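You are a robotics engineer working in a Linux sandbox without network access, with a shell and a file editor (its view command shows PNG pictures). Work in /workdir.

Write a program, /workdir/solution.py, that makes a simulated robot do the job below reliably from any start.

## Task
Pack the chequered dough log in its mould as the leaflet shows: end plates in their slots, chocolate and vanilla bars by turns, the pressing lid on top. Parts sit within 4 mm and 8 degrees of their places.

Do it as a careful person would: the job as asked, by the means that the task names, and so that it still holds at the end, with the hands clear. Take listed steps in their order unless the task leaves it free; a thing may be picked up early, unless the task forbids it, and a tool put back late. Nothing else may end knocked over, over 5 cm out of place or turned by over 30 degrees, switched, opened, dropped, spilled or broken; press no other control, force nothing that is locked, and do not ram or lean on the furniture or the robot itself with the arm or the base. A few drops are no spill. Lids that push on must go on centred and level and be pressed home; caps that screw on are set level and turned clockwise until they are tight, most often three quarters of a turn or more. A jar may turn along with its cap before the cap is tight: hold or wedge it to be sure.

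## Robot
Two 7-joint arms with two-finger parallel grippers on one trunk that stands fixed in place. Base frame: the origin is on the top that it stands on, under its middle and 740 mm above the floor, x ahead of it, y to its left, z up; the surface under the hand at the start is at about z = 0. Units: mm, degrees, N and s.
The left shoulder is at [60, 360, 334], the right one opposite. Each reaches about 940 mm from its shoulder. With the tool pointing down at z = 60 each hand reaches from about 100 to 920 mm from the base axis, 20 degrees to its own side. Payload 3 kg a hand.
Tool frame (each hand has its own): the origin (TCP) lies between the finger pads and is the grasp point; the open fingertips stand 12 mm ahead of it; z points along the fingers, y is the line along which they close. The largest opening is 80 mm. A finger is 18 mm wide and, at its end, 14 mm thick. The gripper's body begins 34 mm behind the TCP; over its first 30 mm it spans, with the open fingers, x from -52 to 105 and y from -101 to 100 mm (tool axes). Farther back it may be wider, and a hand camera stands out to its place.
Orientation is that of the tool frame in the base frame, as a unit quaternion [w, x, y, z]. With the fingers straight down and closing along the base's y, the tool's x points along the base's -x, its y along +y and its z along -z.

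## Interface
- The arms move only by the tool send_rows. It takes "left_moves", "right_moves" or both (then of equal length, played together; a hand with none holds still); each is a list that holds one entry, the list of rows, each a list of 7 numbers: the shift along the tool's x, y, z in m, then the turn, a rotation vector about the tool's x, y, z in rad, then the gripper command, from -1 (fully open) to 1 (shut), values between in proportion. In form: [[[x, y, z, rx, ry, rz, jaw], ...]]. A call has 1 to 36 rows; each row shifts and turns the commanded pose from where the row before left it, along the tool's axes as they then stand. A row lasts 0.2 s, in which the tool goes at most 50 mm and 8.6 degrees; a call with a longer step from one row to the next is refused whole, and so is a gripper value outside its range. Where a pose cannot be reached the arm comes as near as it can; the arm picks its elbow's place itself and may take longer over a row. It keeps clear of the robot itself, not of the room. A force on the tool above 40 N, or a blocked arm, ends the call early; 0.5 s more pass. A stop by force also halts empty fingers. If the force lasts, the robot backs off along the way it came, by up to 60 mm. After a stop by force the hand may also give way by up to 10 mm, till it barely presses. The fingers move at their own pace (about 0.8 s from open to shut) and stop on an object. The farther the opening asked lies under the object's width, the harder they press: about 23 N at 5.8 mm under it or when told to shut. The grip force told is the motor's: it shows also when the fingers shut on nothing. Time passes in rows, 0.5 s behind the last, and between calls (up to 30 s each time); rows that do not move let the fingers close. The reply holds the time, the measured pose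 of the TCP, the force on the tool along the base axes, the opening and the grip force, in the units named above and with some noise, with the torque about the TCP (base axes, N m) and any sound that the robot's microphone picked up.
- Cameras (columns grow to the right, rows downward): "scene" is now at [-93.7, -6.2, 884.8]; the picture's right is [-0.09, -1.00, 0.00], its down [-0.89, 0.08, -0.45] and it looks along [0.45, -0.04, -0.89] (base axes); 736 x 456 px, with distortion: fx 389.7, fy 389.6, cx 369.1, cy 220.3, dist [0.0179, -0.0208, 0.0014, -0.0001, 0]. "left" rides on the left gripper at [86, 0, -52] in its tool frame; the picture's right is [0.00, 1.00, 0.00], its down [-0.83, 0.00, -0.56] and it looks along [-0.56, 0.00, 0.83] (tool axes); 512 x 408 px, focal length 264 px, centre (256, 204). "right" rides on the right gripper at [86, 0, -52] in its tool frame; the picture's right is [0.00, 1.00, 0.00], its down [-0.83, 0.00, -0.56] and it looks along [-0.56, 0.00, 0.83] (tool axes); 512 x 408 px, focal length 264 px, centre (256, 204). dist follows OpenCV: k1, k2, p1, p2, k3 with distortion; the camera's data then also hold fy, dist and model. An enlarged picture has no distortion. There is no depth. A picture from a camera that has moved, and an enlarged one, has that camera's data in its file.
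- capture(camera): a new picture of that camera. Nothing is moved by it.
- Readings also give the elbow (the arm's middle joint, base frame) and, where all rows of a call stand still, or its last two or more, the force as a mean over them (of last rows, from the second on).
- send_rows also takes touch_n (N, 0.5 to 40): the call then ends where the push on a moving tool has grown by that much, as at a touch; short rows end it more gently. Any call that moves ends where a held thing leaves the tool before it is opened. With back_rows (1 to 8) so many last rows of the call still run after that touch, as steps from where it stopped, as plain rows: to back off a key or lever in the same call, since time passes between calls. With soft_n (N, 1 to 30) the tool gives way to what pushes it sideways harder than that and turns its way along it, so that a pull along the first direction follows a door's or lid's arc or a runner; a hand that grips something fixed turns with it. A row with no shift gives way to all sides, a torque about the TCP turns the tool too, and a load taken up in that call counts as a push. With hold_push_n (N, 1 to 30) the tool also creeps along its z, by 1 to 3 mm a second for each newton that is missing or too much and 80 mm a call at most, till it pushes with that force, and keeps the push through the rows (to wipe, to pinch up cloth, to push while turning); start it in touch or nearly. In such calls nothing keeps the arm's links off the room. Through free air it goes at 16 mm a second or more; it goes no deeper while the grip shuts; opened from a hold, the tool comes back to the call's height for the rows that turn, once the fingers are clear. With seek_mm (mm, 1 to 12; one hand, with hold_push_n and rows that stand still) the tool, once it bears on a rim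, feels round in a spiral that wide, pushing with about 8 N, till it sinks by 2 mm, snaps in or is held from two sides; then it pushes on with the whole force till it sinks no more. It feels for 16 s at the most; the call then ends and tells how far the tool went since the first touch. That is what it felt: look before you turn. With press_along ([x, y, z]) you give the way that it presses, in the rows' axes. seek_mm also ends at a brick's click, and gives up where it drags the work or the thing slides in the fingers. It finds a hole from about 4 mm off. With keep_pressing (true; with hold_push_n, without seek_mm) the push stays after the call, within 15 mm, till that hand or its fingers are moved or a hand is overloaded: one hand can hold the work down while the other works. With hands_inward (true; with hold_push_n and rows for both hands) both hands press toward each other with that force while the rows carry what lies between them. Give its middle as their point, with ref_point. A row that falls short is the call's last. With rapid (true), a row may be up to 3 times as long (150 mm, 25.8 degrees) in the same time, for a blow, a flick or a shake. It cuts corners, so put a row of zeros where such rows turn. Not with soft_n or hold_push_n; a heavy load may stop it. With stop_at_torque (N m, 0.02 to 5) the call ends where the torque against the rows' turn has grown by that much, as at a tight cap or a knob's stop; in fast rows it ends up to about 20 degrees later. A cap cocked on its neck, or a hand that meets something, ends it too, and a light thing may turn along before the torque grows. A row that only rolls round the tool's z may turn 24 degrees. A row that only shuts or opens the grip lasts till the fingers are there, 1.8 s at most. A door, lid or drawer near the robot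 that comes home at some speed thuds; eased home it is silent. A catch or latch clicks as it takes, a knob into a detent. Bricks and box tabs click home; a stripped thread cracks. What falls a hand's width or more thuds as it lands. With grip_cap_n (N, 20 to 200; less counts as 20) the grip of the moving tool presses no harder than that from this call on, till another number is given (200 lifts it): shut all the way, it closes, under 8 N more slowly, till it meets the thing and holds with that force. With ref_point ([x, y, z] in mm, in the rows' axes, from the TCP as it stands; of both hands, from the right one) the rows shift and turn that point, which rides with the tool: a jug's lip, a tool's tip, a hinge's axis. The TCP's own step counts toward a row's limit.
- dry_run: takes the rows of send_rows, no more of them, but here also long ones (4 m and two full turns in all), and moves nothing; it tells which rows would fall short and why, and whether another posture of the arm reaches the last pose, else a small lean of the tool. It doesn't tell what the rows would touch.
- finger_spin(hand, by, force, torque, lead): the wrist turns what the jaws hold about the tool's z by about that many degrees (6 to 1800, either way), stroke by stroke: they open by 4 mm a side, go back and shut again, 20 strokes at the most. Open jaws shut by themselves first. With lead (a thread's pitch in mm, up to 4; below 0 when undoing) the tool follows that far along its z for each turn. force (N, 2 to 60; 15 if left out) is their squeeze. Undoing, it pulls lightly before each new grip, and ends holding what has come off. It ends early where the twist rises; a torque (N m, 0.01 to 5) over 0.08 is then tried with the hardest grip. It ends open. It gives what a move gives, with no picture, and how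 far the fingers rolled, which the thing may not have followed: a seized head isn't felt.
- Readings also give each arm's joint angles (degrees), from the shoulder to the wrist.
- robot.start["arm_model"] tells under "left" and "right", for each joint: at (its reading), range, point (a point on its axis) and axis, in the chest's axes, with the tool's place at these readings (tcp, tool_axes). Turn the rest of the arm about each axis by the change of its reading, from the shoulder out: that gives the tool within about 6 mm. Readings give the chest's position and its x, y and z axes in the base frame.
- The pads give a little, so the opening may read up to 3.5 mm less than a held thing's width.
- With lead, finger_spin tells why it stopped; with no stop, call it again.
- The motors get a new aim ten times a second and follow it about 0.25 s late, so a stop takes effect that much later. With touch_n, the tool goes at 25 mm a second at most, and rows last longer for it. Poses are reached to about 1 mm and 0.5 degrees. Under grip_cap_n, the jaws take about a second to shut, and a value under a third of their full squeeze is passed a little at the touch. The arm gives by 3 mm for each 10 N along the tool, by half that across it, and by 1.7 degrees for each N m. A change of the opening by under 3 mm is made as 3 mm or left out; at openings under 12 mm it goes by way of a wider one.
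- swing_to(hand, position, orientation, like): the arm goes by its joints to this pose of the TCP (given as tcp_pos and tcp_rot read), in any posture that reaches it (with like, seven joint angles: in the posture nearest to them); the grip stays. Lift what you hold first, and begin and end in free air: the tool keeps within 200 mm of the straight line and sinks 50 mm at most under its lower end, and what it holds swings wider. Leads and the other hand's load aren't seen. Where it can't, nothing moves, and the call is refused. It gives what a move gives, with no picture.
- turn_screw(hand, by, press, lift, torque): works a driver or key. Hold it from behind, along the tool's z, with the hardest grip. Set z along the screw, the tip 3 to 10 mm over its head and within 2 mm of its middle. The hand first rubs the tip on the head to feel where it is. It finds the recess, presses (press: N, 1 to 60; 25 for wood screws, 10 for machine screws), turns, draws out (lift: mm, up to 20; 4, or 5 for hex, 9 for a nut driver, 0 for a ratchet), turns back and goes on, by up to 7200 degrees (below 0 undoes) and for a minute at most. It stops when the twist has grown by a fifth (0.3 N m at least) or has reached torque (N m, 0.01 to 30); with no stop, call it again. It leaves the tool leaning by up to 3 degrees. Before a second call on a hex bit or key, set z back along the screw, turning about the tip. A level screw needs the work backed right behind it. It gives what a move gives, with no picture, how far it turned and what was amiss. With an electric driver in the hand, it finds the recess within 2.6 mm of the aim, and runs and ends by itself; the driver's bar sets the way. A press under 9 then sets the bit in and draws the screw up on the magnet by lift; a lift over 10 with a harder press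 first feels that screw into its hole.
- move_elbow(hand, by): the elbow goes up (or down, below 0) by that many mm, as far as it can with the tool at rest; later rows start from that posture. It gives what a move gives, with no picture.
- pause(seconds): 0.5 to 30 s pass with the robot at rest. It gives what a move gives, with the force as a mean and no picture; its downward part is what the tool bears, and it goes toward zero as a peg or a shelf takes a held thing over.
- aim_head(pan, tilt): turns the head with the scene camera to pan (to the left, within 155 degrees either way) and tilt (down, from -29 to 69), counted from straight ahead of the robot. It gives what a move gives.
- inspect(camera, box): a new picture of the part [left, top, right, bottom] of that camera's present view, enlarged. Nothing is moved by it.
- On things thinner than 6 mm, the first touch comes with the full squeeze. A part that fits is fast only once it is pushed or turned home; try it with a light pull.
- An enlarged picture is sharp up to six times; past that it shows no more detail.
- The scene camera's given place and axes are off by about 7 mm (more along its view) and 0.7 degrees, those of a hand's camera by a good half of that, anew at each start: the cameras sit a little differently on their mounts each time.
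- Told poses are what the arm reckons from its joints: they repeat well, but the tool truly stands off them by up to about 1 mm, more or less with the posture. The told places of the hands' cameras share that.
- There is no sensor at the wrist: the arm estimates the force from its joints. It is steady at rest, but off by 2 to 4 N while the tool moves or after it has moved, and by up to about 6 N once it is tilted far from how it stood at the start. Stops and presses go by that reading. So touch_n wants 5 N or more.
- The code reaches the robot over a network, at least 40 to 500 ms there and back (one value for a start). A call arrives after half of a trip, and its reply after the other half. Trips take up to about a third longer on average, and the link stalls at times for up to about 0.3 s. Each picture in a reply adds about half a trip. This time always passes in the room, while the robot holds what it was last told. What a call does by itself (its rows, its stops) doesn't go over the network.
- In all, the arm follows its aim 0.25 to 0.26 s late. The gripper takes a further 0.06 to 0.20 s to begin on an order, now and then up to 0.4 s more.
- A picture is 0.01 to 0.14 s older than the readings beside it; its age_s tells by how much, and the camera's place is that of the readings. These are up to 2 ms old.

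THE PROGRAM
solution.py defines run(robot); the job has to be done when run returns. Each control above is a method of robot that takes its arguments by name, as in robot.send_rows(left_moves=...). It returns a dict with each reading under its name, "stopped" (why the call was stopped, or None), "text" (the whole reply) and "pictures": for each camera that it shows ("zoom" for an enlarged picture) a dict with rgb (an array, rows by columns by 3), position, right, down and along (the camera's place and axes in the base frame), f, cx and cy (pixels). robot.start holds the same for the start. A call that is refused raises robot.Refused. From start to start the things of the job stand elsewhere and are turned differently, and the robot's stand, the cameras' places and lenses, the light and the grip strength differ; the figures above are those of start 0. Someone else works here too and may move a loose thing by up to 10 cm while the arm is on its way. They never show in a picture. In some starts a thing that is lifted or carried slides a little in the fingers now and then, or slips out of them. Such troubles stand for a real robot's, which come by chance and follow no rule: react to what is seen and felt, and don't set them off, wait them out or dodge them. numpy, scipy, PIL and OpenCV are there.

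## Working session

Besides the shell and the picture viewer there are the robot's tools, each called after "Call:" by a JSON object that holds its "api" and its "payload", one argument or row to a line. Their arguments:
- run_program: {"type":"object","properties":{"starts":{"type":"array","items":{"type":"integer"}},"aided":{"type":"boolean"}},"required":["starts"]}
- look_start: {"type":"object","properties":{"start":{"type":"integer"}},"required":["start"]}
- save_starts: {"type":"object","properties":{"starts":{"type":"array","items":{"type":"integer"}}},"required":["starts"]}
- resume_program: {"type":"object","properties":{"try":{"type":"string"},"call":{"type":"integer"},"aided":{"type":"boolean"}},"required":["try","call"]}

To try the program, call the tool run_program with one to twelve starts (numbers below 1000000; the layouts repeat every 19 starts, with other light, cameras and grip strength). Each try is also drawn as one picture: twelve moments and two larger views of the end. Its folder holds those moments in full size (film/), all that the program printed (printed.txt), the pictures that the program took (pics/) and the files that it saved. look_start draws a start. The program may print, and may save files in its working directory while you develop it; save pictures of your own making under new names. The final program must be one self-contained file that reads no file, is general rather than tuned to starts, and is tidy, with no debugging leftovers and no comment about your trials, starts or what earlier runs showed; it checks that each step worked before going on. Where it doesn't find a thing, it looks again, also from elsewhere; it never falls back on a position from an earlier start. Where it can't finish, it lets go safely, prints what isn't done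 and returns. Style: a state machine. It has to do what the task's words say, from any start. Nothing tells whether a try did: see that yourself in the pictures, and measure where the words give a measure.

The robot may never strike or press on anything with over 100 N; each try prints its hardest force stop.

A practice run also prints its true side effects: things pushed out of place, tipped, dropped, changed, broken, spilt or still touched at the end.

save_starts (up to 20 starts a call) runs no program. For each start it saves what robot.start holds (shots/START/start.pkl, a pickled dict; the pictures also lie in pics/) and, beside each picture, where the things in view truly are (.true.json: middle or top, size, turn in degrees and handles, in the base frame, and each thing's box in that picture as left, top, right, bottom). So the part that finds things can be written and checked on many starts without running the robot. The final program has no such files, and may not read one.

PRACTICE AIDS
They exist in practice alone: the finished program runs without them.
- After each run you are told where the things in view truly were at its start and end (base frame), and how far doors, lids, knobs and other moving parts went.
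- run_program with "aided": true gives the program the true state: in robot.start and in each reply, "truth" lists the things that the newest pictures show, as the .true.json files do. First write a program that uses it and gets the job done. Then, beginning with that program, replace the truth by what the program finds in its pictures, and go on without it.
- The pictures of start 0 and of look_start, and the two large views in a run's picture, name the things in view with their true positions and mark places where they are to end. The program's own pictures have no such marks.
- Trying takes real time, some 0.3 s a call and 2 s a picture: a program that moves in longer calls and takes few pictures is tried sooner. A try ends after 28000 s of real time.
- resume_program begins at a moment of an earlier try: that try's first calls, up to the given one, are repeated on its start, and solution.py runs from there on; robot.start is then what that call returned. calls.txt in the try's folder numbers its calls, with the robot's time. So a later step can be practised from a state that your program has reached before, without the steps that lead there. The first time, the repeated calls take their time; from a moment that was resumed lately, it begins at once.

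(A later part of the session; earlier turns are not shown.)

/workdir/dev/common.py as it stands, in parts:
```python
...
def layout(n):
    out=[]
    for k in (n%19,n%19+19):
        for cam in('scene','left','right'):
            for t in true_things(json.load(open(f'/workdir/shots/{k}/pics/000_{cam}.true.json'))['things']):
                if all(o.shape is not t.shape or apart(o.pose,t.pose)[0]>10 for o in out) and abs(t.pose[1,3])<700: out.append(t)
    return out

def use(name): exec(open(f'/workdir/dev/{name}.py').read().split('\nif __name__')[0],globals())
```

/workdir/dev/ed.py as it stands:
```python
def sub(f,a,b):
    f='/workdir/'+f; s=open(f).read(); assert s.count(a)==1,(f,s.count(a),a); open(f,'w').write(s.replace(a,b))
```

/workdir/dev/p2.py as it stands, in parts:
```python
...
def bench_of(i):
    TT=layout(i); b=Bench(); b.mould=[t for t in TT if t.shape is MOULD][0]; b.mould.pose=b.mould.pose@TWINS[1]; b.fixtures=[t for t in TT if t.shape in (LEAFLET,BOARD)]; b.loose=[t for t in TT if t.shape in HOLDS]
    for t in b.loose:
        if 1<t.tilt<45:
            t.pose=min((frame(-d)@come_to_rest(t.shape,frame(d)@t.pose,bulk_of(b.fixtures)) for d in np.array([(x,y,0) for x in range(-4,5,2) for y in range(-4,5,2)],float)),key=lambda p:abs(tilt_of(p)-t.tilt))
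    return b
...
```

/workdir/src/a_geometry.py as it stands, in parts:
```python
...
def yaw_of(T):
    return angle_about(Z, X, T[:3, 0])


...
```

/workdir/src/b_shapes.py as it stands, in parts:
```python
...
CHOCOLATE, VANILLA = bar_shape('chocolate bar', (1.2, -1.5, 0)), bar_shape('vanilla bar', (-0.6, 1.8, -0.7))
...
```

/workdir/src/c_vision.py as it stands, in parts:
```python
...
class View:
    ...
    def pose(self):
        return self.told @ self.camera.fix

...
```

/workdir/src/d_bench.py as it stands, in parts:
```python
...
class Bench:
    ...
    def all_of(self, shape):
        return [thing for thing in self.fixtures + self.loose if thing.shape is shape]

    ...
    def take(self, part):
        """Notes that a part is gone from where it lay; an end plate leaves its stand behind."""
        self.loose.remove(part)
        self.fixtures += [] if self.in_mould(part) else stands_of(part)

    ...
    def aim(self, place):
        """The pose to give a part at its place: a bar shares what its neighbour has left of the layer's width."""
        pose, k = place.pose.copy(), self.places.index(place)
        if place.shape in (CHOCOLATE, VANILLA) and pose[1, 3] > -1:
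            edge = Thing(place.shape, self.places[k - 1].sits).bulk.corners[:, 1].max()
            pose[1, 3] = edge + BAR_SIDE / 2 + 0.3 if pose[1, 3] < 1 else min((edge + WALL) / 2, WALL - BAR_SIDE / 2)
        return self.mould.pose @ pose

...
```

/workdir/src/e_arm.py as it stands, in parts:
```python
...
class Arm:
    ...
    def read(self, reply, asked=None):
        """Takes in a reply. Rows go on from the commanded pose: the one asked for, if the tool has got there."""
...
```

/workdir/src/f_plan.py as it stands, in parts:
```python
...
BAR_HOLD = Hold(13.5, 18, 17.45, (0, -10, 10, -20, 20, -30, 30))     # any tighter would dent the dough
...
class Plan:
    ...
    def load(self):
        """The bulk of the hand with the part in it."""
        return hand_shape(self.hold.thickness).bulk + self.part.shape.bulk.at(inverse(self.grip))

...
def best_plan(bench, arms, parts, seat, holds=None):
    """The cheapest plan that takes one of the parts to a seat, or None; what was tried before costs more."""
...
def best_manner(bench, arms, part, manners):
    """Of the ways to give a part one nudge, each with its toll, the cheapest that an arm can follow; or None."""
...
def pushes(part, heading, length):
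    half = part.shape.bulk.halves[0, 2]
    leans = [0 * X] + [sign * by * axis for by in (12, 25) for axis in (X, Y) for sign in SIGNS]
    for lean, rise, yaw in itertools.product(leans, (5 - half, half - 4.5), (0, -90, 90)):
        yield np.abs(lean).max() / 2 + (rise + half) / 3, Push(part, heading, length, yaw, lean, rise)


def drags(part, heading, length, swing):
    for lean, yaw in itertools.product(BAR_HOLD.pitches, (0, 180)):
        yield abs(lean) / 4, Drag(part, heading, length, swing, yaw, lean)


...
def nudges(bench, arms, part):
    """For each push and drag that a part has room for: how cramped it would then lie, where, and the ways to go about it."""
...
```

```bash
cd /workdir; cat dev/common.py; cat > dev/u2.py <<'E'
import pickle, numpy as np
R=pickle.load(open('dev/u1_0.pkl','rb'))+pickle.load(open('dev/u1_1.pkl','rb'))
np.set_printoptions(precision=2,suppress=True,linewidth=200)
for name in ('end plate','vanilla bar','chocolate bar','pressing lid'):
  for scene in (True,False):
    r=np.array([x[:2]+x[3:] for x in R if x[2]==name and (x[1]==0)==scene],float)
    if not len(r): continue
    good=r[:,7]<6; bad=r[:,7]>12; mid=~good&~bad
    acc=r[:,8]>0
    print(name,'scene' if scene else 'hand','n',len(r),'good',good.sum(),'acc',(good&acc).sum(),'| mid',mid.sum(),(mid&acc).sum(),'| bad',bad.sum(),'acc',(bad&acc).sum(), 'sure',(bad&(r[:,8]>.25)).sum())
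    print(' good rejected (start view share colour shown gap dist miss belief xyz)'); print(r[good&~acc][:14])
    print(' bad accepted'); print(r[~good&acc][:14])
E
python dev/u2.py
```

```text
import pickle,json,time,sys,glob,os
for f in sorted(glob.glob('/workdir/src/[a-f]_*.py')): exec(compile(open(f).read(),f,'exec'))
np.set_printoptions(precision=2,suppress=True,linewidth=200)
class Cam:
    def __init__(s): s.fix=np.eye(4); s.corrected=False
KIND={'chocolate dough bar':CHOCOLATE,'vanilla dough bar':VANILLA,'end plate':PLATE,'pressing lid':LID,'log mould':MOULD,'leaflet':LEAFLET,'dough bar board':BOARD,'mould parts board':BOARD}
def true_things(T):
    out=[]
    for t in T:
        if t['name'] not in KIND: continue
        s=KIND[t['name']]; P=flat(*t['centre'],t['yaw'])
        if s in (MOULD,BOARD): P[2,3]=0
        if s is LEAFLET: P=at_height(P,0)@flat(0,-93.5,0)
        th=Thing(s,P); th.tilt=t.get('tilt',0); out.append(th)
    return out
def draw(view,things,others=(),scale=1,colour=(0,255,0)):
    im=np.clip(view.rgb-8,0,255).astype('u1')[:,:,::-1].copy()
    if scale!=1: im=cv2.resize(im,None,fx=scale,fy=scale,interpolation=cv2.INTER_CUBIC)
    for t in things:
        P,N,off,c,g=view.match(t,[o for o in list(things)+list(others) if o is not t],1.0)
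        at=view.pixels(carry(inverse(view.pose),P))[0]
        good=(c>FAINT)&(np.abs(off)<.3+.6*g)
        for q,k in zip((at+.5)*scale-.5,good): cv2.circle(im,(int(q[0]*16),int(q[1]*16)),16,colour if k else (0,0,255),-1,cv2.LINE_AA,shift=4)
    return im
def six(T): return np.array([*T[:3,3],*turn_vector(T[:3,:3])])
def sheet(ims,n,name='/workdir/dev/a.png'):
    H=max(i.shape[0] for i in ims); W=max(i.shape[1] for i in ims)
    out=np.zeros((H*((len(ims)+n-1)//n),W*n,3),np.uint8)
    for k,i in enumerate(ims): out[k//n*H:k//n*H+i.shape[0],k%n*W:k%n*W+i.shape[1]]=i
    cv2.imwrite(name,out)
def load_pic(run,n):
    f=glob.glob(f'{run}/pics/{n:03d}_zoom.json')[0]; p=json.load(open(f)); p['rgb']=cv2.imread(f[:-4]+'png')[:,:,::-1]; return p
def load_view(run,ns,fix=np.eye(4)):
    c=Cam(); c.fix=fix; return View(c,[load_pic(run,n) for n in ns])
def load_fits(run):
    run=glob.glob(f'/workdir/runs/{run}*')[0]; F=pickle.load(open(run+'/fits.pkl','rb'))
    calls=[l.split() for l in open(run+'/calls.txt') if l[0].isdigit()]
    nums=sorted(int(os.path.basename(f)[:-10]) for f in glob.glob(run+'/pics/*_zoom.json'))
    ins=[int(c[0]) for c in calls if c[3]=='inspect']
    return run,F,dict(zip(ins,nums))
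SH={s.name:s for s in(CHOCOLATE,VANILLA,PLATE,LID,MOULD,LEAFLET,BOARD,STAND)}
def others_of(L): return [Thing(SH.get(n) or hand_shape(17),P) for n,P in L]

def layout(n):
    out=[]
    for k in (n%19,n%19+19):
        for cam in('scene','left','right'):
            for t in true_things(json.load(open(f'/workdir/shots/{k}/pics/000_{cam}.true.json'))['things']):
                if all(o.shape is not t.shape or apart(o.pose,t.pose)[0]>10 for o in out) and abs(t.pose[1,3])<700: out.append(t)
    return out

def use(name): exec(open(f'/workdir/dev/{name}.py').read().split('\nif __name__')[0],globals())
end plate scene n 27 good 24 acc 24 | mid 0 0 | bad 3 acc 0 sure 0
 good rejected (start view share colour shown gap dist miss belief xyz)
[]
 bad accepted
[]
end plate hand n 273 good 43 acc 43 | mid 12 9 | bad 218 acc 10 sure 4
 good rejected (start view share colour shown gap dist miss belief xyz)
[]
 bad accepted
[[  19.      4.      0.9     0.69    1.     -0.04  820.86   13.29    0.26  437.28 -278.17   50.97]
 [  19.      4.      0.82    0.69    1.     -0.    818.04   14.72    0.22  376.74 -275.54   51.  ]
 [  26.      3.      0.63    0.79    1.     -0.02  426.93   11.01    0.13  412.99 -199.03   50.99]
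 [  26.      4.      0.84    0.71    1.     -0.01  768.83    9.24    0.24  475.2  -216.67   50.99]
 [  30.      4.      0.82    0.62    0.94   15.19 1001.86  106.8     0.06  383.18 -477.17   41.  ]
 [  30.      4.      0.94    0.7     1.     -0.07  918.94    9.16    0.25  443.88 -391.19   50.95]
 [  30.      4.      0.91    0.75    1.     -0.05  909.22   11.97    0.29  384.29 -382.     50.96]
 [  33.      4.      0.9     0.67    1.     -0.01  898.68   12.24    0.32  458.81 -377.18   50.99]
 [  21.      4.      0.71    0.71    1.     20.77  984.66  108.16    0.09  402.21 -464.7    40.99]
 [  21.      4.      0.8     0.71    0.97   -2.26  926.33   49.25    0.13  402.38 -406.25   51.  ]
 [  24.      4.      0.9     0.74    1.     -0.04  790.1     6.56    0.33  408.82 -254.02   50.97]
 [  28.      4.      0.92    0.76    1.     -0.03  822.89    6.75    0.33  348.1  -275.99   50.97]
 [  28.      4.      0.77    0.69    1.     -0.01  826.     14.23    0.2   408.42 -280.82   50.99]
 [  31.      3.      0.82    0.75    1.     -0.    345.08    6.99    0.23  399.72 -358.01   51.  ]]
vanilla bar scene n 47 good 43 acc 40 | mid 1 0 | bad 3 acc 0 sure 0
 good rejected (start view share colour shown gap dist miss belief xyz)
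[[  22.      0.      1.      0.43    0.86   -0.01 1047.87    2.28   -1.    305.9  -442.     19.  ]
 [  35.      0.      0.95    0.49    0.65    0.14 1002.57    1.48   -1.    215.41 -364.28   16.56]
 [  37.      0.      0.45    0.66    1.     -0.01 1050.45    5.29   -1.    309.89 -423.94   18.99]]
 bad accepted
[]
vanilla bar hand n 228 good 123 acc 106 | mid 3 3 | bad 102 acc 6 sure 2
 good rejected (start view share colour shown gap dist miss belief xyz)
[[  19.      1.      1.      0.48    1.      0.    366.37    1.78   -1.    293.22  -95.3    19.  ]
 [  19.      4.      0.93    0.1     0.97   -0.08  797.89    2.56   -1.    268.45 -225.77   18.95]
 [  22.      1.      0.99    0.49    1.     -0.01  488.89    2.27   -1.    309.26 -440.18   18.99]
 [  22.      1.      1.      0.48    1.     -0.03  525.78    2.94   -1.    310.93 -493.15   18.98]
 [  22.      4.      0.51    0.73    1.     -0.01 1025.13    4.5    -0.11  304.97 -489.67   19.  ]
 [  22.      4.      0.98    0.42    0.84   -0.02  931.3     2.87   -1.    304.02 -388.08   18.98]
 [  22.      4.      0.98    0.12    1.      0.03  983.19    4.85   -1.    305.43 -444.58   19.06]
 [  26.      4.      1.      0.33    1.     -0.03  714.86    2.78   -1.    301.08 -133.84   18.99]
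 [  26.      4.      0.97    0.47    1.     -0.02  768.44    3.09   -1.    276.27 -192.1    19.  ]
 [  30.      4.      0.94    0.5     0.94   -0.02  826.88    4.42   -1.    292.75 -271.19   19.  ]
 [  33.      4.      0.93    0.37    0.83   -0.02  830.42    1.72   -1.    288.38 -283.56   19.01]
 [  24.      4.      0.96    0.15    1.     -0.05  794.89    5.61   -1.    296.2  -236.1    19.  ]
 [  28.      4.      1.      0.44    0.69   -0.01  805.53    4.46   -1.    253.88 -228.6    19.  ]
 [  31.      4.      0.97    0.47    0.88   -0.04  835.56    1.81   -1.    290.41 -284.77   18.97]]
 bad accepted
[[  19.      4.      0.98    0.74    1.     -1.88  884.15    8.66    0.37  255.51 -319.19   15.67]
 [  22.      4.      0.97    0.94    1.     -0.    869.67   16.45    0.56  251.5  -312.04   19.01]
 [  26.      4.      0.89    0.78    1.      1.44  849.99   17.98    0.32  271.77 -283.97   18.31]
 [  30.      4.      0.86    0.62    0.89   -3.12  962.43   22.71    0.13  211.16 -405.54   14.93]
 [  30.      4.      0.72    0.72    0.96   -2.15  776.09   25.38    0.09  252.66 -205.94   18.21]
 [  33.      1.      0.75    0.89    1.      2.07  502.31    6.23    0.29  251.31 -430.72   19.71]
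 [  28.      4.      1.      0.68    1.     -0.03  879.7     6.23    0.33  218.15 -305.35   18.99]
 [  34.      1.      0.83    0.55    0.54   -3.21  432.48  333.38    0.03  589.83 -121.14    9.  ]
 [  34.      4.      0.94    0.65    0.65   11.    645.08   13.15    0.24  196.7   -31.61    9.  ]]
chocolate bar scene n 113 good 58 acc 56 | mid 1 0 | bad 54 acc 0 sure 0
 good rejected (start view share colour shown gap dist miss belief xyz)
[[ 21.     0.     0.78   0.48   1.     5.29 970.64   3.14  -1.   270.7  115.06   9.  ]
 [ 37.     0.     0.87   0.47   1.    17.29 964.09   3.27  -1.   201.96 238.8    9.  ]]
 bad accepted
[]
chocolate bar hand n 390 good 168 acc 165 | mid 8 7 | bad 214 acc 1 sure 0
 good rejected (start view share colour shown gap dist miss belief xyz)
[[ 19.     4.     0.99   0.44   1.    -1.01 465.13   1.44  -1.   487.36 197.47  16.83]
 [ 33.     3.     0.41   0.62   0.23 -23.47 851.07   3.61  -1.   256.05 280.39  18.92]
 [ 35.     3.     0.88   0.49   1.    -0.02 909.01   4.56  -1.   242.47 353.5   19.  ]]
 bad accepted
[[ 19.     3.     0.71   0.79   0.92  -0.04 881.86   8.6    0.15 318.01 336.54  18.98]
 [ 19.     3.     0.97   0.7    1.     2.   753.61   6.49   0.31 485.69 192.11  19.43]
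 [ 22.     3.     0.99   0.7    1.    13.27 827.49   6.96   0.34 197.26 246.27   9.  ]
 [ 21.     3.     1.     0.87   1.    -0.04 822.37   7.01   0.52 464.55 266.53  19.01]
 [ 24.     3.     0.7    0.66   0.98   0.   776.13  16.94   0.   248.17 207.02  19.  ]
 [ 34.     3.     0.95   0.85   1.    -0.05 818.8    6.56   0.44 422.71 275.6   19.  ]
 [ 34.     3.     0.98   0.82   1.    -0.13 956.9    8.41   0.46 378.33 426.79  18.99]
 [ 34.     3.     0.99   0.84   1.    -0.12 939.79   7.14   0.48 248.84 395.76  18.99]]
pressing lid scene n 44 good 12 acc 12 | mid 0 0 | bad 32 acc 4 sure 0
 good rejected (start view share colour shown gap dist miss belief xyz)
[]
 bad accepted
[[  26.      0.      0.59    0.86    1.     -0.05  937.89  145.54    0.1   291.59  -96.7    46.  ]
 [  35.      0.      0.55    0.82    1.     -0.02  957.71  151.11    0.02  298.12 -196.19   46.  ]
 [  21.      0.      0.58    0.77    1.     -0.06  986.07  145.69    0.    283.48 -312.57   46.  ]
 [  24.      0.      0.71    0.84    1.     -0.05  947.9   152.19    0.2   287.15 -198.93   46.01]]
pressing lid hand n 273 good 30 acc 29 | mid 0 0 | bad 243 acc 19 sure 1
 good rejected (start view share colour shown gap dist miss belief xyz)
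[[  35.      3.      0.46    0.8     1.     -0.07  441.81    1.59   -1.    446.61 -202.23   27.99]]
 bad accepted
[[  19.      1.      0.69    0.82    1.      0.01  350.15  141.36    0.16  278.45 -188.62   46.  ]
 [  19.      4.      0.73    0.73    1.      2.46  723.34  144.28    0.11  276.37 -157.99   49.64]
 [  22.      3.      0.63    0.79    1.     -2.28  346.16  171.      0.07  311.66 -462.84   40.03]
 [  22.      4.      0.75    0.86    0.95   -0.07  962.05  157.05    0.25  302.92 -425.01   28.02]
 [  26.      3.      0.68    0.74    0.99   -1.28  878.12  456.25    0.07  304.39  337.39   48.08]
 [  30.      4.      0.53    0.83    0.89    2.26  725.77   57.2     0.    418.45 -171.71   33.18]
 [  33.      3.      0.67    0.69    0.88   -2.92  708.12  383.86    0.01  344.4   143.82   44.07]
 [  35.      1.      0.66    0.75    1.     -1.27  349.25  141.93    0.05  307.18 -197.2    44.7 ]
 [  35.      1.      0.65    0.79    0.89   -0.04  363.35  150.22    0.09  305.5  -246.99   46.06]
 [  35.      3.      0.54    0.85    1.     -0.11  396.36  164.35    0.04  301.63 -275.56   45.97]
 [  35.      3.      0.67    0.84    0.75   -2.7   422.15  143.52    0.15  307.2  -224.21   46.  ]
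 [  35.      4.      0.75    0.84    0.73   -0.05  790.25  148.54    0.24  302.29 -231.87   27.99]
 [  24.      1.      0.7     0.82    1.      0.02  349.93  144.52    0.17  296.32 -200.29   46.  ]
 [  24.      3.      0.54    0.82    1.     -0.18  389.34  184.49    0.    311.27 -281.15   46.01]]
```

```bash
cd /workdir; cat > dev/u2.py <<'E'
import pickle, numpy as np
R=pickle.load(open('dev/u1_0.pkl','rb'))+pickle.load(open('dev/u1_1.pkl','rb'))
np.set_printoptions(precision=2,suppress=True,linewidth=200)
for name in ('end plate','vanilla bar','chocolate bar','pressing lid'):
    r=np.array([x[:2]+x[3:] for x in R if x[2]==name],float)
    free=(r[:,4]>.5)&(r[:,5]>-4)
    good=r[:,7]<8; bad=r[:,7]>20
    print(name,'good',good.sum(),'share pct 0,2,5,10,25,50',np.percentile(r[good,2],[0,2,5,10,25,50]),'colour',np.percentile(r[good,3],[0,2,5,10,25,50]))
    b=r[bad&free]; b=b[np.argsort(-b[:,2])][:12]; print(b)
    g=r[good]; print('worst good'); print(g[np.argsort(g[:,2])][:6])
E
python dev/u2.py
```

```text
end plate good 71 share pct 0,2,5,10,25,50 [0.58 0.82 0.83 0.89 0.92 0.96] colour [0.61 0.62 0.65 0.66 0.75 0.8 ]
[[  31.      4.      1.      0.65    1.     -0.    919.41   32.49    0.3   400.14 -397.48   51.  ]
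 [  31.      4.      0.94    0.75    1.     -0.04  915.58   26.09    0.28  461.82 -391.03   50.97]
 [  22.      2.      0.88    0.39    1.     -0.    330.24  599.95   -1.    318.73  126.68   51.  ]
 [  28.      2.      0.85    0.05    1.      9.46  350.68  422.2    -1.    375.9   154.08   41.  ]
 [  30.      4.      0.82    0.62    0.94   15.19 1001.86  106.8     0.06  383.18 -477.17   41.  ]
 [  21.      4.      0.8     0.71    0.97   -2.26  926.33   49.25    0.13  402.38 -406.25   51.  ]
 [  21.      4.      0.71    0.71    1.     20.77  984.66  108.16    0.09  402.21 -464.7    40.99]
 [  37.      4.      0.67    0.64    0.87   -3.79  972.13   86.15   -0.02  477.33 -440.06   41.  ]
 [  21.      3.      0.67    0.35    1.     -0.04  347.65   23.16   -1.    420.01 -371.56   50.99]
 [  21.      3.      0.66    0.38    1.     -0.04  398.32  116.08   -1.    343.8  -256.56   51.  ]
 [  35.      2.      0.65    0.27    1.      4.1   340.72  466.94   -1.    343.47  136.02   41.  ]
 [  37.      1.      0.63    0.57    1.     -0.01  436.51   22.61   -0.13  473.39 -376.95   50.99]]
worst good
[[  24.      4.      0.58    0.65    1.     -0.01  786.15    7.69   -0.04  468.61 -246.48   51.  ]
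 [  31.      3.      0.82    0.75    1.     -0.    345.08    6.99    0.23  399.72 -358.01   51.  ]
 [  37.      0.      0.82    0.83    1.     -0.01 1048.91    4.21    0.28  412.66 -371.08   50.99]
 [  28.      3.      0.83    0.85    1.     -0.01  390.19    3.62    0.44  405.95 -263.5    51.  ]
 [  28.      0.      0.84    0.82    1.     -0.02  979.83    3.27    0.31  348.24 -269.56   51.  ]
 [  22.      1.      0.87    0.67    1.     -0.02  484.79    2.83    0.23  420.49 -466.35   50.98]]
vanilla bar good 168 share pct 0,2,5,10,25,50 [0.45 0.71 0.92 0.94 0.98 1.  ] colour [0.1  0.35 0.45 0.5  0.65 0.76]
[[  30.      4.      0.86    0.62    0.89   -3.12  962.43   22.71    0.13  211.16 -405.54   14.93]
 [  34.      1.      0.83    0.55    0.54   -3.21  432.48  333.38    0.03  589.83 -121.14    9.  ]
 [  19.      1.      0.72    0.49    1.     -0.02  366.97  144.17   -1.    420.83 -158.7    18.99]
 [  30.      4.      0.72    0.72    0.96   -2.15  776.09   25.38    0.09  252.66 -205.94   18.21]
 [  24.      4.      0.72    0.46    1.     60.   1131.73  374.49   -1.    523.14 -598.06    9.  ]
 [  26.      1.      0.71    0.57    1.     -1.79  361.24  138.91   -0.07  436.87 -117.23   27.34]
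 [  24.      3.      0.7     0.36    0.65   -3.86  575.45  296.53   -1.    556.72  -50.58   12.24]
 [  24.      3.      0.69    0.46    1.     60.   1186.11  871.67   -1.    652.92  633.07    9.  ]
 [  34.      4.      0.68    0.53    1.     60.   1100.26  306.53   -0.14  210.18 -560.59    8.98]
 [  22.      4.      0.68    0.5     1.     60.    370.42  748.49   -0.17  408.16  436.6     9.  ]
 [  22.      3.      0.67    0.57    1.     -0.02  372.91  137.75   -0.11  443.   -371.71   18.99]
 [  35.      4.      0.66    0.46    1.     60.   1200.7   476.52   -1.    597.41 -656.77    8.99]]
worst good
[[  37.      0.      0.45    0.66    1.     -0.01 1050.45    5.29   -1.    309.89 -423.94   18.99]
 [  22.      4.      0.51    0.73    1.     -0.01 1025.13    4.5    -0.11  304.97 -489.67   19.  ]
 [  34.      4.      0.71    0.48    0.97   -1.6   825.16    1.7    -1.    188.2  -253.45   17.32]
 [  34.      4.      0.71    0.46    0.97   -1.69  825.11    1.77   -1.    188.5  -253.46   17.28]
 [  35.      0.      0.73    0.87    1.     -0.02  991.91    1.17    0.24  302.57 -234.09   19.  ]
 [  33.      1.      0.75    0.89    1.      2.07  502.31    6.23    0.29  251.31 -430.72   19.71]]
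chocolate bar good 232 share pct 0,2,5,10,25,50 [0.41 0.81 0.88 0.92 0.96 0.99] colour [0.44 0.5  0.58 0.68 0.76 0.86]
[[  28.      1.      0.76    0.57    1.      0.48  378.73  326.63   -0.02  315.14  -96.62    9.  ]
 [  21.      3.      0.69    0.63    0.88    6.99  706.9    20.32   -0.03  249.69  112.83    9.  ]
 [  26.      3.      0.65    0.59    0.89   33.85  796.16  115.83   -0.12  399.81  234.21    9.  ]
 [  30.      4.      0.64    0.47    0.65   60.   1169.31  794.38   -1.    361.6  -642.84    9.02]
 [  34.      3.      0.64    0.53    0.83   -1.34  802.27   45.55   -0.18  328.55  256.49   23.34]
 [  19.      4.      0.63    0.51    1.     60.   1142.57  829.63   -0.21  253.06 -597.61    9.  ]
 [  30.      0.      0.62    0.6     1.     -0.22  947.76  370.88   -0.13  251.98 -185.53   19.  ]
 [  37.      0.      0.58    0.64    1.     -1.69  957.7   429.37   -0.12  219.14 -230.2    17.04]
 [  37.      3.      0.56    0.5     1.      4.85  715.92  112.34   -1.    515.1   135.63   13.25]
 [  19.      4.      0.55    0.47    1.     60.   1147.36  838.58   -1.    226.57 -598.73    8.98]
 [  26.      1.      0.55    0.46    1.     -3.09  371.91  472.91   -1.    234.52 -119.31   31.16]
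 [  19.      3.      0.55    0.45    0.54   19.95  736.07   65.76   -1.    396.82  171.93    8.99]]
worst good
[[ 33.     3.     0.41   0.62   0.23 -23.47 851.07   3.61  -1.   256.05 280.39  18.92]
 [ 30.     0.     0.54   0.45   1.     5.12 967.55   6.68  -1.   230.68 263.99   9.  ]
 [ 21.     2.     0.67   0.81   1.     0.81 372.07   5.71   0.13 270.2  116.47  12.55]
 [ 21.     0.     0.78   0.48   1.     5.29 970.64   3.14  -1.   270.7  115.06   9.  ]
 [ 33.     3.     0.81   0.75   0.83  -0.02 755.57   4.19   0.21 415.12 186.78  18.99]
 [ 26.     3.     0.81   0.58   1.    13.69 828.44   2.56   0.05 514.   261.41   9.01]]
pressing lid good 42 share pct 0,2,5,10,25,50 [0.46 0.64 0.71 0.73 0.78 0.87] colour [0.7  0.73 0.75 0.79 0.83 0.85]
[[  37.      3.      0.76    0.8     1.     -0.05  352.37  178.98    0.22  307.12 -403.95   45.96]
 [  35.      4.      0.75    0.84    0.73   -0.05  790.25  148.54    0.24  302.29 -231.87   27.99]
 [  22.      4.      0.75    0.86    0.95   -0.07  962.05  157.05    0.25  302.92 -425.01   28.02]
 [  19.      4.      0.73    0.73    1.      2.46  723.34  144.28    0.11  276.37 -157.99   49.64]
 [  24.      0.      0.71    0.84    1.     -0.05  947.9   152.19    0.2   287.15 -198.93   46.01]
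 [  24.      1.      0.7     0.82    1.      0.02  349.93  144.52    0.17  296.32 -200.29   46.  ]
 [  19.      1.      0.69    0.82    1.      0.01  350.15  141.36    0.16  278.45 -188.62   46.  ]
 [  31.      4.      0.68    0.69    0.87    0.1   881.87  225.32    0.02  258.97 -341.3    41.61]
 [  26.      3.      0.68    0.74    0.99   -1.28  878.12  456.25    0.07  304.39  337.39   48.08]
 [  33.      3.      0.67    0.69    0.88   -2.92  708.12  383.86    0.01  344.4   143.82   44.07]
 [  35.      3.      0.67    0.84    0.75   -2.7   422.15  143.52    0.15  307.2  -224.21   46.  ]
 [  37.      4.      0.66    0.81    1.     -1.63  883.22  155.11    0.12  292.28 -341.62   42.49]]
worst good
[[  35.      3.      0.46    0.8     1.     -0.07  441.81    1.59   -1.    446.61 -202.23   27.99]
 [  19.      4.      0.68    0.9     0.96   -0.09  740.57    3.25    0.23  417.1  -178.12   27.99]
 [  33.      0.      0.71    0.88    1.     -0.05 1043.84    1.42    0.25  447.08 -226.93   28.  ]
 [  35.      0.      0.73    0.84    1.     -0.07 1045.16    1.24    0.23  448.54 -204.12   28.  ]
 [  34.      3.      0.73    0.73    0.99   -0.03  524.73    2.37    0.11  396.09  -68.11   28.01]
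 [  22.      3.      0.74    0.85    1.     -0.03  369.67    1.14    0.24  442.61 -352.93   28.02]]
```

```bash
cd /workdir; cat dev/p8.py; cat dev/p8_0.out | cut -c1-170; cat dev/ed.py; grep -n "Push\|Drag\|!!\|dry" runs/028_start2*/log.txt | tail -30 | cut -c1-250
```

```text
exec(open('/workdir/dev/common.py').read()); use('p2')
def case(k):
    rng=np.random.default_rng(k); b=bench_of(int(rng.integers(19))); n=int(rng.integers(5,11))
    for pl in b.places[:n]: b.take(b.all_of(pl.shape)[0]); pl.sits=pl.pose
    t=b.all_of(b.places[n].shape)[0]; b.loose=[t]+b.all_of(LID); ob=b.bulk(t)
    while 1:
        r,a=rng.uniform(150,260),np.radians(rng.uniform(-70,70)); side=rng.choice(SIGNS); c=np.array([60,side*360])
        T=come_to_rest(t.shape,flat(*(c+r*np.array([np.cos(a),np.sin(a)])),25,rng.random()*360),ob)
        bulk=t.shape.bulk.at(raised(T,1.5))
        if tilt_of(T)<20 and bulk.gap(ob)>-1 and T[0,3]>170 and bulk.distance(np.array([*c,9.]))>125 and abs(T[1,3]-b.mould.pose[1,3])<450: break
    t.pose=T; return b,t,b.places[n]
def solve(b,t,pl,out):
    S=b.aim(pl)
    for k in range(6):
        p=best_plan(b,arms,[t],S)
        if p and p.cost<AWKWARD: break
        n=best_nudge(b,arms,[t],S,p.cost if p else np.inf)
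        if not n: break
        b.tried[n.manner]+=1
        t.pose=slide(t,n.track(),b.bulk(t),13 if isinstance(n,Drag) else 3)
        out.append(f'{type(n).__name__[0]}{n.arm.name[0]}{n.cost:.0f}/{np.abs(n.lean).max():.0f}>{t.pose[:2,3]}'); p=None
    return p
if __name__=='__main__':
  for k in range(int(sys.argv[1]),int(sys.argv[2])):
    b,t,pl=case(k); t0=time.time(); out=[t.pose[:2,3],round(yaw_of(t.pose)%180)]; p=solve(b,t,pl,out)
    print(k,*out,f'{p.arm.name[0]}{p.cost:.0f}' if p else 'NONE',f'{time.time()-t0:.0f}s',flush=True)
0 [ 302. -295.] 83 l9 0s
1 [224. 166.] 112 r20 0s
2 [ 227. -292.] 54 l27 0s
3 [257. 350.] 58 Dr2/0>[335. 304.] r11 11s
4 [ 202. -231.] 63 l21 0s
5 [299. 369.] 19 r17 0s
6 [238. 301.] 175 r25 0s
7 [297. 341.] 100 r23 0s
8 [294. 249.] 133 r13 0s
9 [273. 257.] 108 r14 0s
10 [ 208. -286.] 123 Pl20/25>[ 262. -370.] l32 32s
11 [ 250. -476.] 50 Pl30/25>[ 224. -507.] Dr36/30>[ 289. -431.] Dl11/30>[ 321. -392.] l21 125s
12 [259. 344.] 93 Pr19/12>[265. 245.] r13 17s
13 [ 304. -290.] 1 l14 0s
14 [ 227. -270.] 51 l24 1s
15 [ 203. -275.] 124 Pl23/12>[ 259. -358.] l36 33s
16 [ 298. -260.] 142 l10 0s
def sub(f,a,b):
    f='/workdir/'+f; s=open(f).read(); assert s.count(a)==1,(f,s.count(a),a); open(f,'w').write(s.replace(a,b))
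261:   plan left [ 208.3 -182.3    9. ] cost 9 Drag [ 228.6 -120.3    9.     0.     0.    44.5] 180 20 35.0
270:   dry every row is in reach
274:  !! Setback('the left hand has no room at the vanilla bar')
278:   plan left [ 207.9 -182.9    9.1] cost 13 Push [182.5 -86.2   9.1  -0.    0.   14.7] 90 [ 0. 12.  0.] 4.5
286:   dry every row is in reach
307:   dry every row is in reach
311:   dry every row is in reach
349:  !! Setback('the right hand has no room at the chocolate bar')
353:   plan right [268.6 116.4   9. ] cost 4 Drag [218.9 111.4   9.    0.   -0.1   5.8] 0 0 35.0
362:   dry every row is in reach
366:   dry every row is in reach
403:   dry every row is in reach
407:   dry every row is in reach
435:   plan left [ 290.6 -333.1   18.9] cost 6 Push [ 250.6 -334.9   18.9   -0.     0.     2.5] -90 [0. 0. 0.] -4.0
445:   dry every row is in reach
466:   dry every row is in reach
470:   dry every row is in reach
506:   dry every row is in reach
510:   dry every row is in reach
546:   dry every row is in reach
550:   dry every row is in reach
578:   plan right [352.4 250.6  19. ] cost 7 Push [359.9 181.1  19.   -0.   -0.   96.2] 0 [0. 0. 0.] -4.0
586:   dry every row is in reach
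606:   dry every row is in reach
610:   dry every row is in reach
638:   plan left [ 221.2 -422.2    9.5] cost 20 Push [ 221.3 -462.2    9.5   -0.5   -1.    90.2] -90 [-25.  -0.  -0.] 4.5
646:   dry every row is in reach
658:   plan right [ 218.3 -462.3    9.2] cost 36 Drag [ 267.8 -437.4    9.2   -0.5   -1.1  144.2] 180 20 35.0
666:   dry right hand would fall short: row 1, 2, 3, 4, 5 (row 1: the arm would meet the robot's body; short by 67.0 mm and 0.0 degrees; another posture of the arm reaches the last pose)
667:  !! Setback('the right hand has no room at the vanilla bar')
```

```bash
cd /workdir; grep -n "^[a-z]\|plan \|!!" runs/028_start2*/log.txt | cut -c1-170 | grep -v "close_in\|^[0-9]*:grasp\|bring\|lower\|check\|approach"; python - <<'E'
exec(open('/workdir/dev/common.py').read())
for t in layout(2): print(t.shape.name,t.pose[:3,3],round(yaw_of(t.pose)),t.tilt)
E
```

```text
1:get_bearings #0 t=0 cpu=1 None
53:choose #29 t=47 cpu=47 None
54:search #29 t=47 cpu=47 end plate 1
73:choose #45 t=116 cpu=67 end plate 1
74:   plan right [ 460.8 -354.6   50.9] cost 3 [ 0.  0. 33.  0.  0.  0.] 15 0
116:choose #79 t=164 cpu=71 end plate 1
117:choose #79 t=164 cpu=71 end plate 1
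118:   plan right [ 402.4 -356.    50.9] cost 13 [  0.   0.  33.   0.   0. 180.] 15 0
160:choose #113 t=207 cpu=73 end plate 2
161:choose #113 t=207 cpu=73 end plate 2
162:   plan left [461.6 260.   19. ] cost 12 [ 0.   0.  13.5  0.   0.   0. ] 28 0
203:choose #145 t=257 cpu=76 bar 1 of layer 1
204:choose #145 t=257 cpu=76 bar 1 of layer 1
205:   plan left [ 220.5 -206.2   18.6] cost 6 Push [ 197.2 -109.    18.6    0.7   -9.1   13.4] 90 [0. 0. 0.] 4.5
214:nudge #151 t=271 cpu=84 bar 2 of layer 1
225:choose #158 t=286 cpu=84 bar 2 of layer 1
226:   plan left [ 212.9 -182.     9. ] cost 9 Drag [ 225.1 -128.     9.     0.    -0.   -40.2] 180 -20 35.0
239:nudge #166 t=303 cpu=94 bar 2 of layer 1
248:choose #173 t=320 cpu=94 bar 2 of layer 1
249:   plan left [ 225.2 -128.7    9.1] cost 9 [ 0.   0.  13.5  0.   0.   0. ] 28 0
260:choose #180 t=331 cpu=97 bar 2 of layer 1
261:   plan left [ 208.3 -182.3    9. ] cost 9 Drag [ 228.6 -120.3    9.     0.     0.    44.5] 180 20 35.0
274:  !! Setback('the left hand has no room at the vanilla bar')
275:recover #188 t=360 cpu=114 bar 2 of layer 1
277:choose #189 t=364 cpu=114 bar 2 of layer 1
278:   plan left [ 207.9 -182.9    9.1] cost 13 Push [182.5 -86.2   9.1  -0.    0.   14.7] 90 [ 0. 12.  0.] 4.5
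287:nudge #194 t=383 cpu=130 bar 2 of layer 1
297:choose #201 t=398 cpu=130 bar 2 of layer 1
298:   plan left [183.  -88.1   9. ] cost 9 [ 0.   0.  13.5  0.   0.   0. ] 28 0
337:choose #232 t=441 cpu=133 bar 2 of layer 1
338:choose #232 t=441 cpu=133 bar 2 of layer 1
339:   plan right [302.7 245.3  19. ] cost 13 [  0.    0.   13.5   0.    0.  180. ] 28 0
349:  !! Setback('the right hand has no room at the chocolate bar')
350:recover #241 t=458 cpu=136 bar 3 of layer 1
352:choose #242 t=462 cpu=136 bar 3 of layer 1
353:   plan right [268.6 116.4   9. ] cost 4 Drag [218.9 111.4   9.    0.   -0.1   5.8] 0 0 35.0
367:nudge #254 t=491 cpu=151 bar 3 of layer 1
381:choose #261 t=507 cpu=154 bar 3 of layer 1
382:search #261 t=507 cpu=154 bar 3 of layer 1
394:choose #269 t=516 cpu=166 bar 3 of layer 1
395:   plan right [216.4 112.2   9. ] cost 9 [ 0.   0.  13.5  0.   0.   0. ] 28 0
433:choose #298 t=573 cpu=172 bar 3 of layer 1
434:choose #298 t=573 cpu=172 bar 3 of layer 1
435:   plan left [ 290.6 -333.1   18.9] cost 6 Push [ 250.6 -334.9   18.9   -0.     0.     2.5] -90 [0. 0. 0.] -4.0
446:nudge #308 t=609 cpu=195 bar 1 of layer 2
456:choose #315 t=625 cpu=196 bar 1 of layer 2
457:   plan left [ 287.2 -279.6   18.9] cost 16 [ 0.   0.  13.5  0.   0.   0. ] 28 0
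496:choose #348 t=673 cpu=200 bar 1 of layer 2
497:choose #348 t=673 cpu=200 bar 1 of layer 2
498:   plan right [303.1 244.5  19. ] cost 17 [ 0.   0.  13.5  0.   0.   0. ] 28 0
536:choose #379 t=716 cpu=203 bar 2 of layer 2
537:choose #379 t=716 cpu=203 bar 2 of layer 2
538:   plan left [ 254.7 -333.8   18.9] cost 18 [  0.    0.   13.5   0.    0.  180. ] 28 0
576:choose #411 t=761 cpu=205 bar 3 of layer 2
577:choose #411 t=761 cpu=205 bar 3 of layer 2
578:   plan right [352.4 250.6  19. ] cost 7 Push [359.9 181.1  19.   -0.   -0.   96.2] 0 [0. 0. 0.] -4.0
587:nudge #421 t=789 cpu=218 bar 1 of layer 3
597:choose #428 t=803 cpu=218 bar 1 of layer 3
598:   plan left [384.1 270.9  19. ] cost 14 [  0.    0.   13.5   0.    0.  180. ] 28 0
636:choose #462 t=853 cpu=223 bar 1 of layer 3
637:choose #462 t=853 cpu=223 bar 1 of layer 3
638:   plan left [ 221.2 -422.2    9.5] cost 20 Push [ 221.3 -462.2    9.5   -0.5   -1.    90.2] -90 [-25.  -0.  -0.] 4.5
647:nudge #469 t=884 cpu=245 bar 2 of layer 3
657:choose #476 t=897 cpu=246 bar 2 of layer 3
658:   plan right [ 218.3 -462.3    9.2] cost 36 Drag [ 267.8 -437.4    9.2   -0.5   -1.1  144.2] 180 20 35.0
667:  !! Setback('the right hand has no room at the vanilla bar')
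668:recover #487 t=928 cpu=260 bar 2 of layer 3
670:choose #488 t=931 cpu=260 bar 2 of layer 3
671:search #488 t=931 cpu=275 bar 2 of layer 3
675:choose #496 t=951 cpu=276 bar 2 of layer 3
676:search #496 t=951 cpu=290 bar 2 of layer 3
680:choose #502 t=969 cpu=292 bar 2 of layer 3
681:search #502 t=969 cpu=308 bar 2 of layer 3
685:choose #508 t=990 cpu=309 bar 2 of layer 3
686:search #508 t=990 cpu=322 bar 2 of layer 3
690:choose #514 t=1006 cpu=323 bar 2 of layer 3
691:search #514 t=1006 cpu=341 bar 2 of layer 3
695:choose #520 t=1029 cpu=343 bar 2 of layer 3
696:search #520 t=1029 cpu=360 bar 2 of layer 3
700:choose #526 t=1051 cpu=362 bar 2 of layer 3
701:search #526 t=1051 cpu=379 bar 2 of layer 3
705:choose #532 t=1073 cpu=381 bar 2 of layer 3
706:search #532 t=1073 cpu=394 bar 2 of layer 3
710:choose #538 t=1091 cpu=395 bar 2 of layer 3
711:search #538 t=1091 cpu=412 bar 2 of layer 3
715:choose #544 t=1112 cpu=414 bar 2 of layer 3
716:search #544 t=1112 cpu=432 bar 2 of layer 3
720:choose #550 t=1134 cpu=433 bar 2 of layer 3
721:search #550 t=1134 cpu=450 bar 2 of layer 3
725:choose #556 t=1156 cpu=452 bar 2 of layer 3
726:search #556 t=1156 cpu=468 bar 2 of layer 3
730:choose #562 t=1177 cpu=470 bar 2 of layer 3
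731:search #562 t=1177 cpu=487 bar 2 of layer 3
735:choose #568 t=1199 cpu=489 bar 2 of layer 3
736:search #568 t=1199 cpu=506 bar 2 of layer 3
740:choose #574 t=1220 cpu=508 bar 2 of layer 3
741:finish #574 t=1220 cpu=508 bar 2 of layer 3
chocolate bar [270. 112.   9.] -176 0
vanilla bar [ 222. -207.   19.] -166 9
chocolate bar [304. 244.  19.] -84 0
vanilla bar [ 289. -280.   19.] 3 0
chocolate bar [353. 249.  19.] -84 0
vanilla bar [ 291. -334.   19.] 3 0
chocolate bar [384. 270.  19.] -84 0
vanilla bar [ 222. -423.    9.] -90 0
chocolate bar [462. 260.  19.] -84 0
end plate [ 402. -357.   51.] -87 0
end plate [ 462. -354.   51.] -87 0
pressing lid [ 400. -227.   28.] 95 0
leaflet [546.01 -33.23   0.  ] -96 0
board [ 360. -304.    0.] -87 0
mould [370. -50.   0.] -90 0
board [353. 249.   0.] -84 0
```

```bash
cd /workdir; cat dev/p2.py; cat > dev/p9.py <<'E'
exec(open('/workdir/dev/common.py').read()); use('p8')
def case2(xy=None):
    b=bench_of(2); t=[q for q in b.all_of(VANILLA) if q.pose[1,3]<-400][0]
    for pl in b.places[:9]:
        b.take([q for q in b.all_of(pl.shape) if q is not t][0]); pl.sits=pl.pose
    if xy: t.pose[:2,3]=xy
    return b,t,b.places[9]
if __name__=='__main__':
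  for xy in (None,(218.3,-462.3)):
    b,t,pl=case2(xy); S=b.aim(pl); print(best_plan(b,arms,[t],S))
    for cramped,end,part,manners in sorted(nudges(b,arms,t),key=lambda o:o[0]):
        t0=time.time(); n=best_manner(b,arms,t,manners)
        s=f'{cramped:.0f} {end[:3,3]} {yaw_of(end):.0f} '
        if n:
            start,t.pose=t.pose,end; p=best_plan(b,arms,[t],S); t.pose=start
            s+=f'{type(n).__name__} {n.arm.name} {n.cost:.0f} lean {n.lean} yaw {n.yaw} -> {p and round(p.cost)}'
        print(s,f'{time.time()-t0:.1f}s',flush=True)
E
export OMP_NUM_THREADS=1 OPENBLAS_NUM_THREADS=1; python dev/p9.py
```

```text
exec(open('/workdir/dev/common.py').read())
np.set_printoptions(precision=0)
class Rb: start=pickle.load(open('shots/0/start.pkl','rb'))
arms=[Arm(Rb,h) for h in('right','left')]
def bench_of(i):
    TT=layout(i); b=Bench(); b.mould=[t for t in TT if t.shape is MOULD][0]; b.mould.pose=b.mould.pose@TWINS[1]; b.fixtures=[t for t in TT if t.shape in (LEAFLET,BOARD)]; b.loose=[t for t in TT if t.shape in HOLDS]
    for t in b.loose:
        if 1<t.tilt<45:
            t.pose=min((frame(-d)@come_to_rest(t.shape,frame(d)@t.pose,bulk_of(b.fixtures)) for d in np.array([(x,y,0) for x in range(-4,5,2) for y in range(-4,5,2)],float)),key=lambda p:abs(tilt_of(p)-t.tilt))
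    return b
def pack(b,out):
    for pl in b.open_places():
        S=b.aim(pl)
        for k in range(4):
            p=best_plan(b,arms,b.all_of(pl.shape),S)
            if p and p.cost<45: break
            t0=time.time(); n=best_nudge(b,arms,b.all_of(pl.shape),S,p.cost if p else np.inf)
            if not n: break
            end=slide(n.part,n.track(),b.bulk(n.part),13 if isinstance(n,Drag) else 3)
            out.append(f'{type(n).__name__}({n.part.pose[:2,3]}>{end[:2,3]} {n.arm.name[0]}{n.cost:.0f} s{getattr(n,"swing","")} y{n.yaw} l{n.lean} was {p and round(p.cost)} {time.time()-t0:.0f}s)'); n.part.pose=end
        if p is None:
            out.append('NONE'+str([t.pose[:2,3] for t in b.all_of(pl.shape)])); b.loose.remove(b.all_of(pl.shape)[0])
        else:
            ob=b.bulk(p.part); d=p.drop(ob); g=p.pick_gap(ob)
            out.append(f'{p.arm.name[0]}{p.cost:.0f}'+(f'p{tilt_of(p.grip):.0f}' if tilt_of(p.grip)>1 else '')+(f'd{d:.1f}' if d>9.5 else '')+(f'g{g:.0f}' if g<5 else '')+(f'o{p.opening}' if p.opening!=p.hold.loose else '')); b.take(p.part)
        pl.sits=pl.pose
if __name__=='__main__':
  for i in map(int,sys.argv[1:]):
    b=bench_of(i); out=[]; t0=time.time(); nb=len(b.all_of(BOARD)); pack(b,out)
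    print(i,f'b{nb}',round(time.time()-t0),*out,flush=True)
None
25 [ 302. -502.    9.] -60  0.3s
32 [ 302. -344.   19.] -120  0.3s
34 [ 312. -426.   17.] -35  0.8s
36 [ 312. -420.   18.] -145  0.3s
37 [ 277. -458.   15.] -60  0.5s
38 [ 277. -388.   19.] -120  0.3s
40 [ 222. -523.    9.] -90  1.3s
40 [ 222. -523.    9.] -90  0.4s
41 [ 271. -397.   19.] -35 Drag right 33 lean 30 yaw 0 -> 39 1.7s
42 [ 271. -449.   15.] -145  0.3s
44 [ 222. -493.    9.] -90 Push left 30 lean [-12.  -0.  -0.] yaw -90 -> None 1.4s
44 [ 252. -415.   19.] -60 Drag right 33 lean 30 yaw 0 -> 33 1.3s
46 [ 222. -473.    9.] -90  0.5s
47 [ 222. -463.    9.] -90 Push left 22 lean [-25.  -0.  -0.] yaw -90 -> None 1.3s
47 [ 252. -431.   17.] -120  0.2s
61 [ 192. -431.    9.] -60  0.2s
63 [ 192. -415.    9.] -120  0.6s
64 [ 182. -423.    9.] -90  1.1s
65 [ 142. -502.    9.] -120  0.3s
66 [ 167. -458.    9.] -120  0.6s
68 [ 173. -449.    9.] -35  0.3s
74 [ 173. -397.    9.] -145  0.6s
75 [ 152. -423.    9.] -90  1.3s
76 [ 167. -388.    9.] -60  0.3s
77 [ 222. -373.    9.] -90  0.3s
79 [ 353. -455.   16.] -35  0.3s
85 [ 132. -426.    9.] -145  0.7s
85 [ 122. -423.    9.] -90  1.3s
86 [ 132. -420.    9.] -35  0.3s
87 [ 142. -344.    9.] -60  0.3s
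89 [  91. -455.    9.] -145  0.6s
103 [ 222. -323.   16.] -90  0.3s
106 [  91. -391.    9.] -35  0.3s
None
27 [ 308. -465.    9.] -35  0.5s
28 [ 308. -459.    9.] -145  0.3s
30 [ 273. -498.    9.] -60  0.3s
31 [ 349. -431.   21.] -145  0.3s
34 [ 298. -384.   19.] -120  0.4s
40 [ 218. -512.    9.] -90  0.4s
41 [ 218. -502.    9.] -90 Push left 33 lean [-12.  -0.  -0.] yaw -90 -> None 1.8s
42 [ 248. -470.   14.] -120  0.4s
43 [ 273. -427.   18.] -120  0.3s
45 [ 267. -437.   16.] -35  0.5s
51 [ 267. -488.    9.] -145  0.3s
51 [ 349. -494.    9.] -35  0.4s
56 [ 188. -470.    9.] -60  0.3s
59 [ 163. -498.    9.] -120  0.3s
59 [ 178. -462.    9.] -90  1.8s
59 [ 188. -454.    9.] -120  0.6s
69 [ 148. -462.    9.] -90  1.7s
71 [ 169. -437.    9.] -145  0.6s
73 [ 163. -427.    9.] -60  0.3s
75 [ 218. -422.    9.] -90  0.8s
77 [ 218. -412.    9.] -90  0.2s
77 [ 118. -462.    9.] -90  1.6s
77 [ 169. -488.    9.] -35  0.3s
77 [ 128. -465.    9.] -145  0.4s
79 [ 128. -459.    9.] -35  0.3s
79 [ 218. -392.    9.] -90  0.8s
81 [ 218. -362.    9.] -90  0.3s
81 [ 218. -362.    9.] -90  0.8s
89 [ 248. -454.   16.] -60  0.3s
89 [ 138. -384.    9.] -60  0.3s
97 [  87. -431.    9.] -35  0.3s
102 [  87. -494.    9.] -145  0.3s
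```

```bash
cd /workdir; python - <<'E'
exec(open('dev/ed.py').read())
sub('src/f_plan.py',"for by in (12, 25) for axis","for by in (12, 25, 42) for axis")
sub('src/f_plan.py',"itertools.product(BAR_HOLD.pitches, (0, 180)):","itertools.product((*BAR_HOLD.pitches, -45, 45, -60, 60), (0, 180)):")
E
export OMP_NUM_THREADS=1 OPENBLAS_NUM_THREADS=1; python dev/p9.py | grep -n "Drag\|Push\|None"
```

```text
1:None
8:40 [ 222. -523.    9.] -90 Push right 42 lean [-42.  -0.  -0.] yaw -90 -> None 2.6s
10:41 [ 271. -397.   19.] -35 Drag right 33 lean 30 yaw 0 -> 39 1.9s
12:44 [ 222. -493.    9.] -90 Push left 30 lean [-12.  -0.  -0.] yaw -90 -> None 1.9s
13:44 [ 252. -415.   19.] -60 Drag right 33 lean 30 yaw 0 -> 33 1.7s
15:47 [ 222. -463.    9.] -90 Push left 22 lean [-25.  -0.  -0.] yaw -90 -> None 1.3s
19:64 [ 182. -423.    9.] -90 Push right 50 lean [ -0. -42.  -0.] yaw 0 -> None 2.2s
35:None
42:41 [ 218. -502.    9.] -90 Push left 33 lean [-12.  -0.  -0.] yaw -90 -> None 2.2s
50:59 [ 178. -462.    9.] -90 Push right 40 lean [ -0. -42.  -0.] yaw 0 -> None 2.6s
52:69 [ 148. -462.    9.] -90 Push right 50 lean [ -0. -42.  -0.] yaw 0 -> None 2.5s
55:75 [ 218. -422.    9.] -90 Push right 31 lean [42.  0.  0.] yaw 0 -> None 1.4s
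61:79 [ 218. -392.    9.] -90 Push right 32 lean [42.  0.  0.] yaw 0 -> None 1.1s
63:81 [ 218. -362.    9.] -90 Push right 46 lean [42.  0.  0.] yaw 0 -> None 1.0s
```

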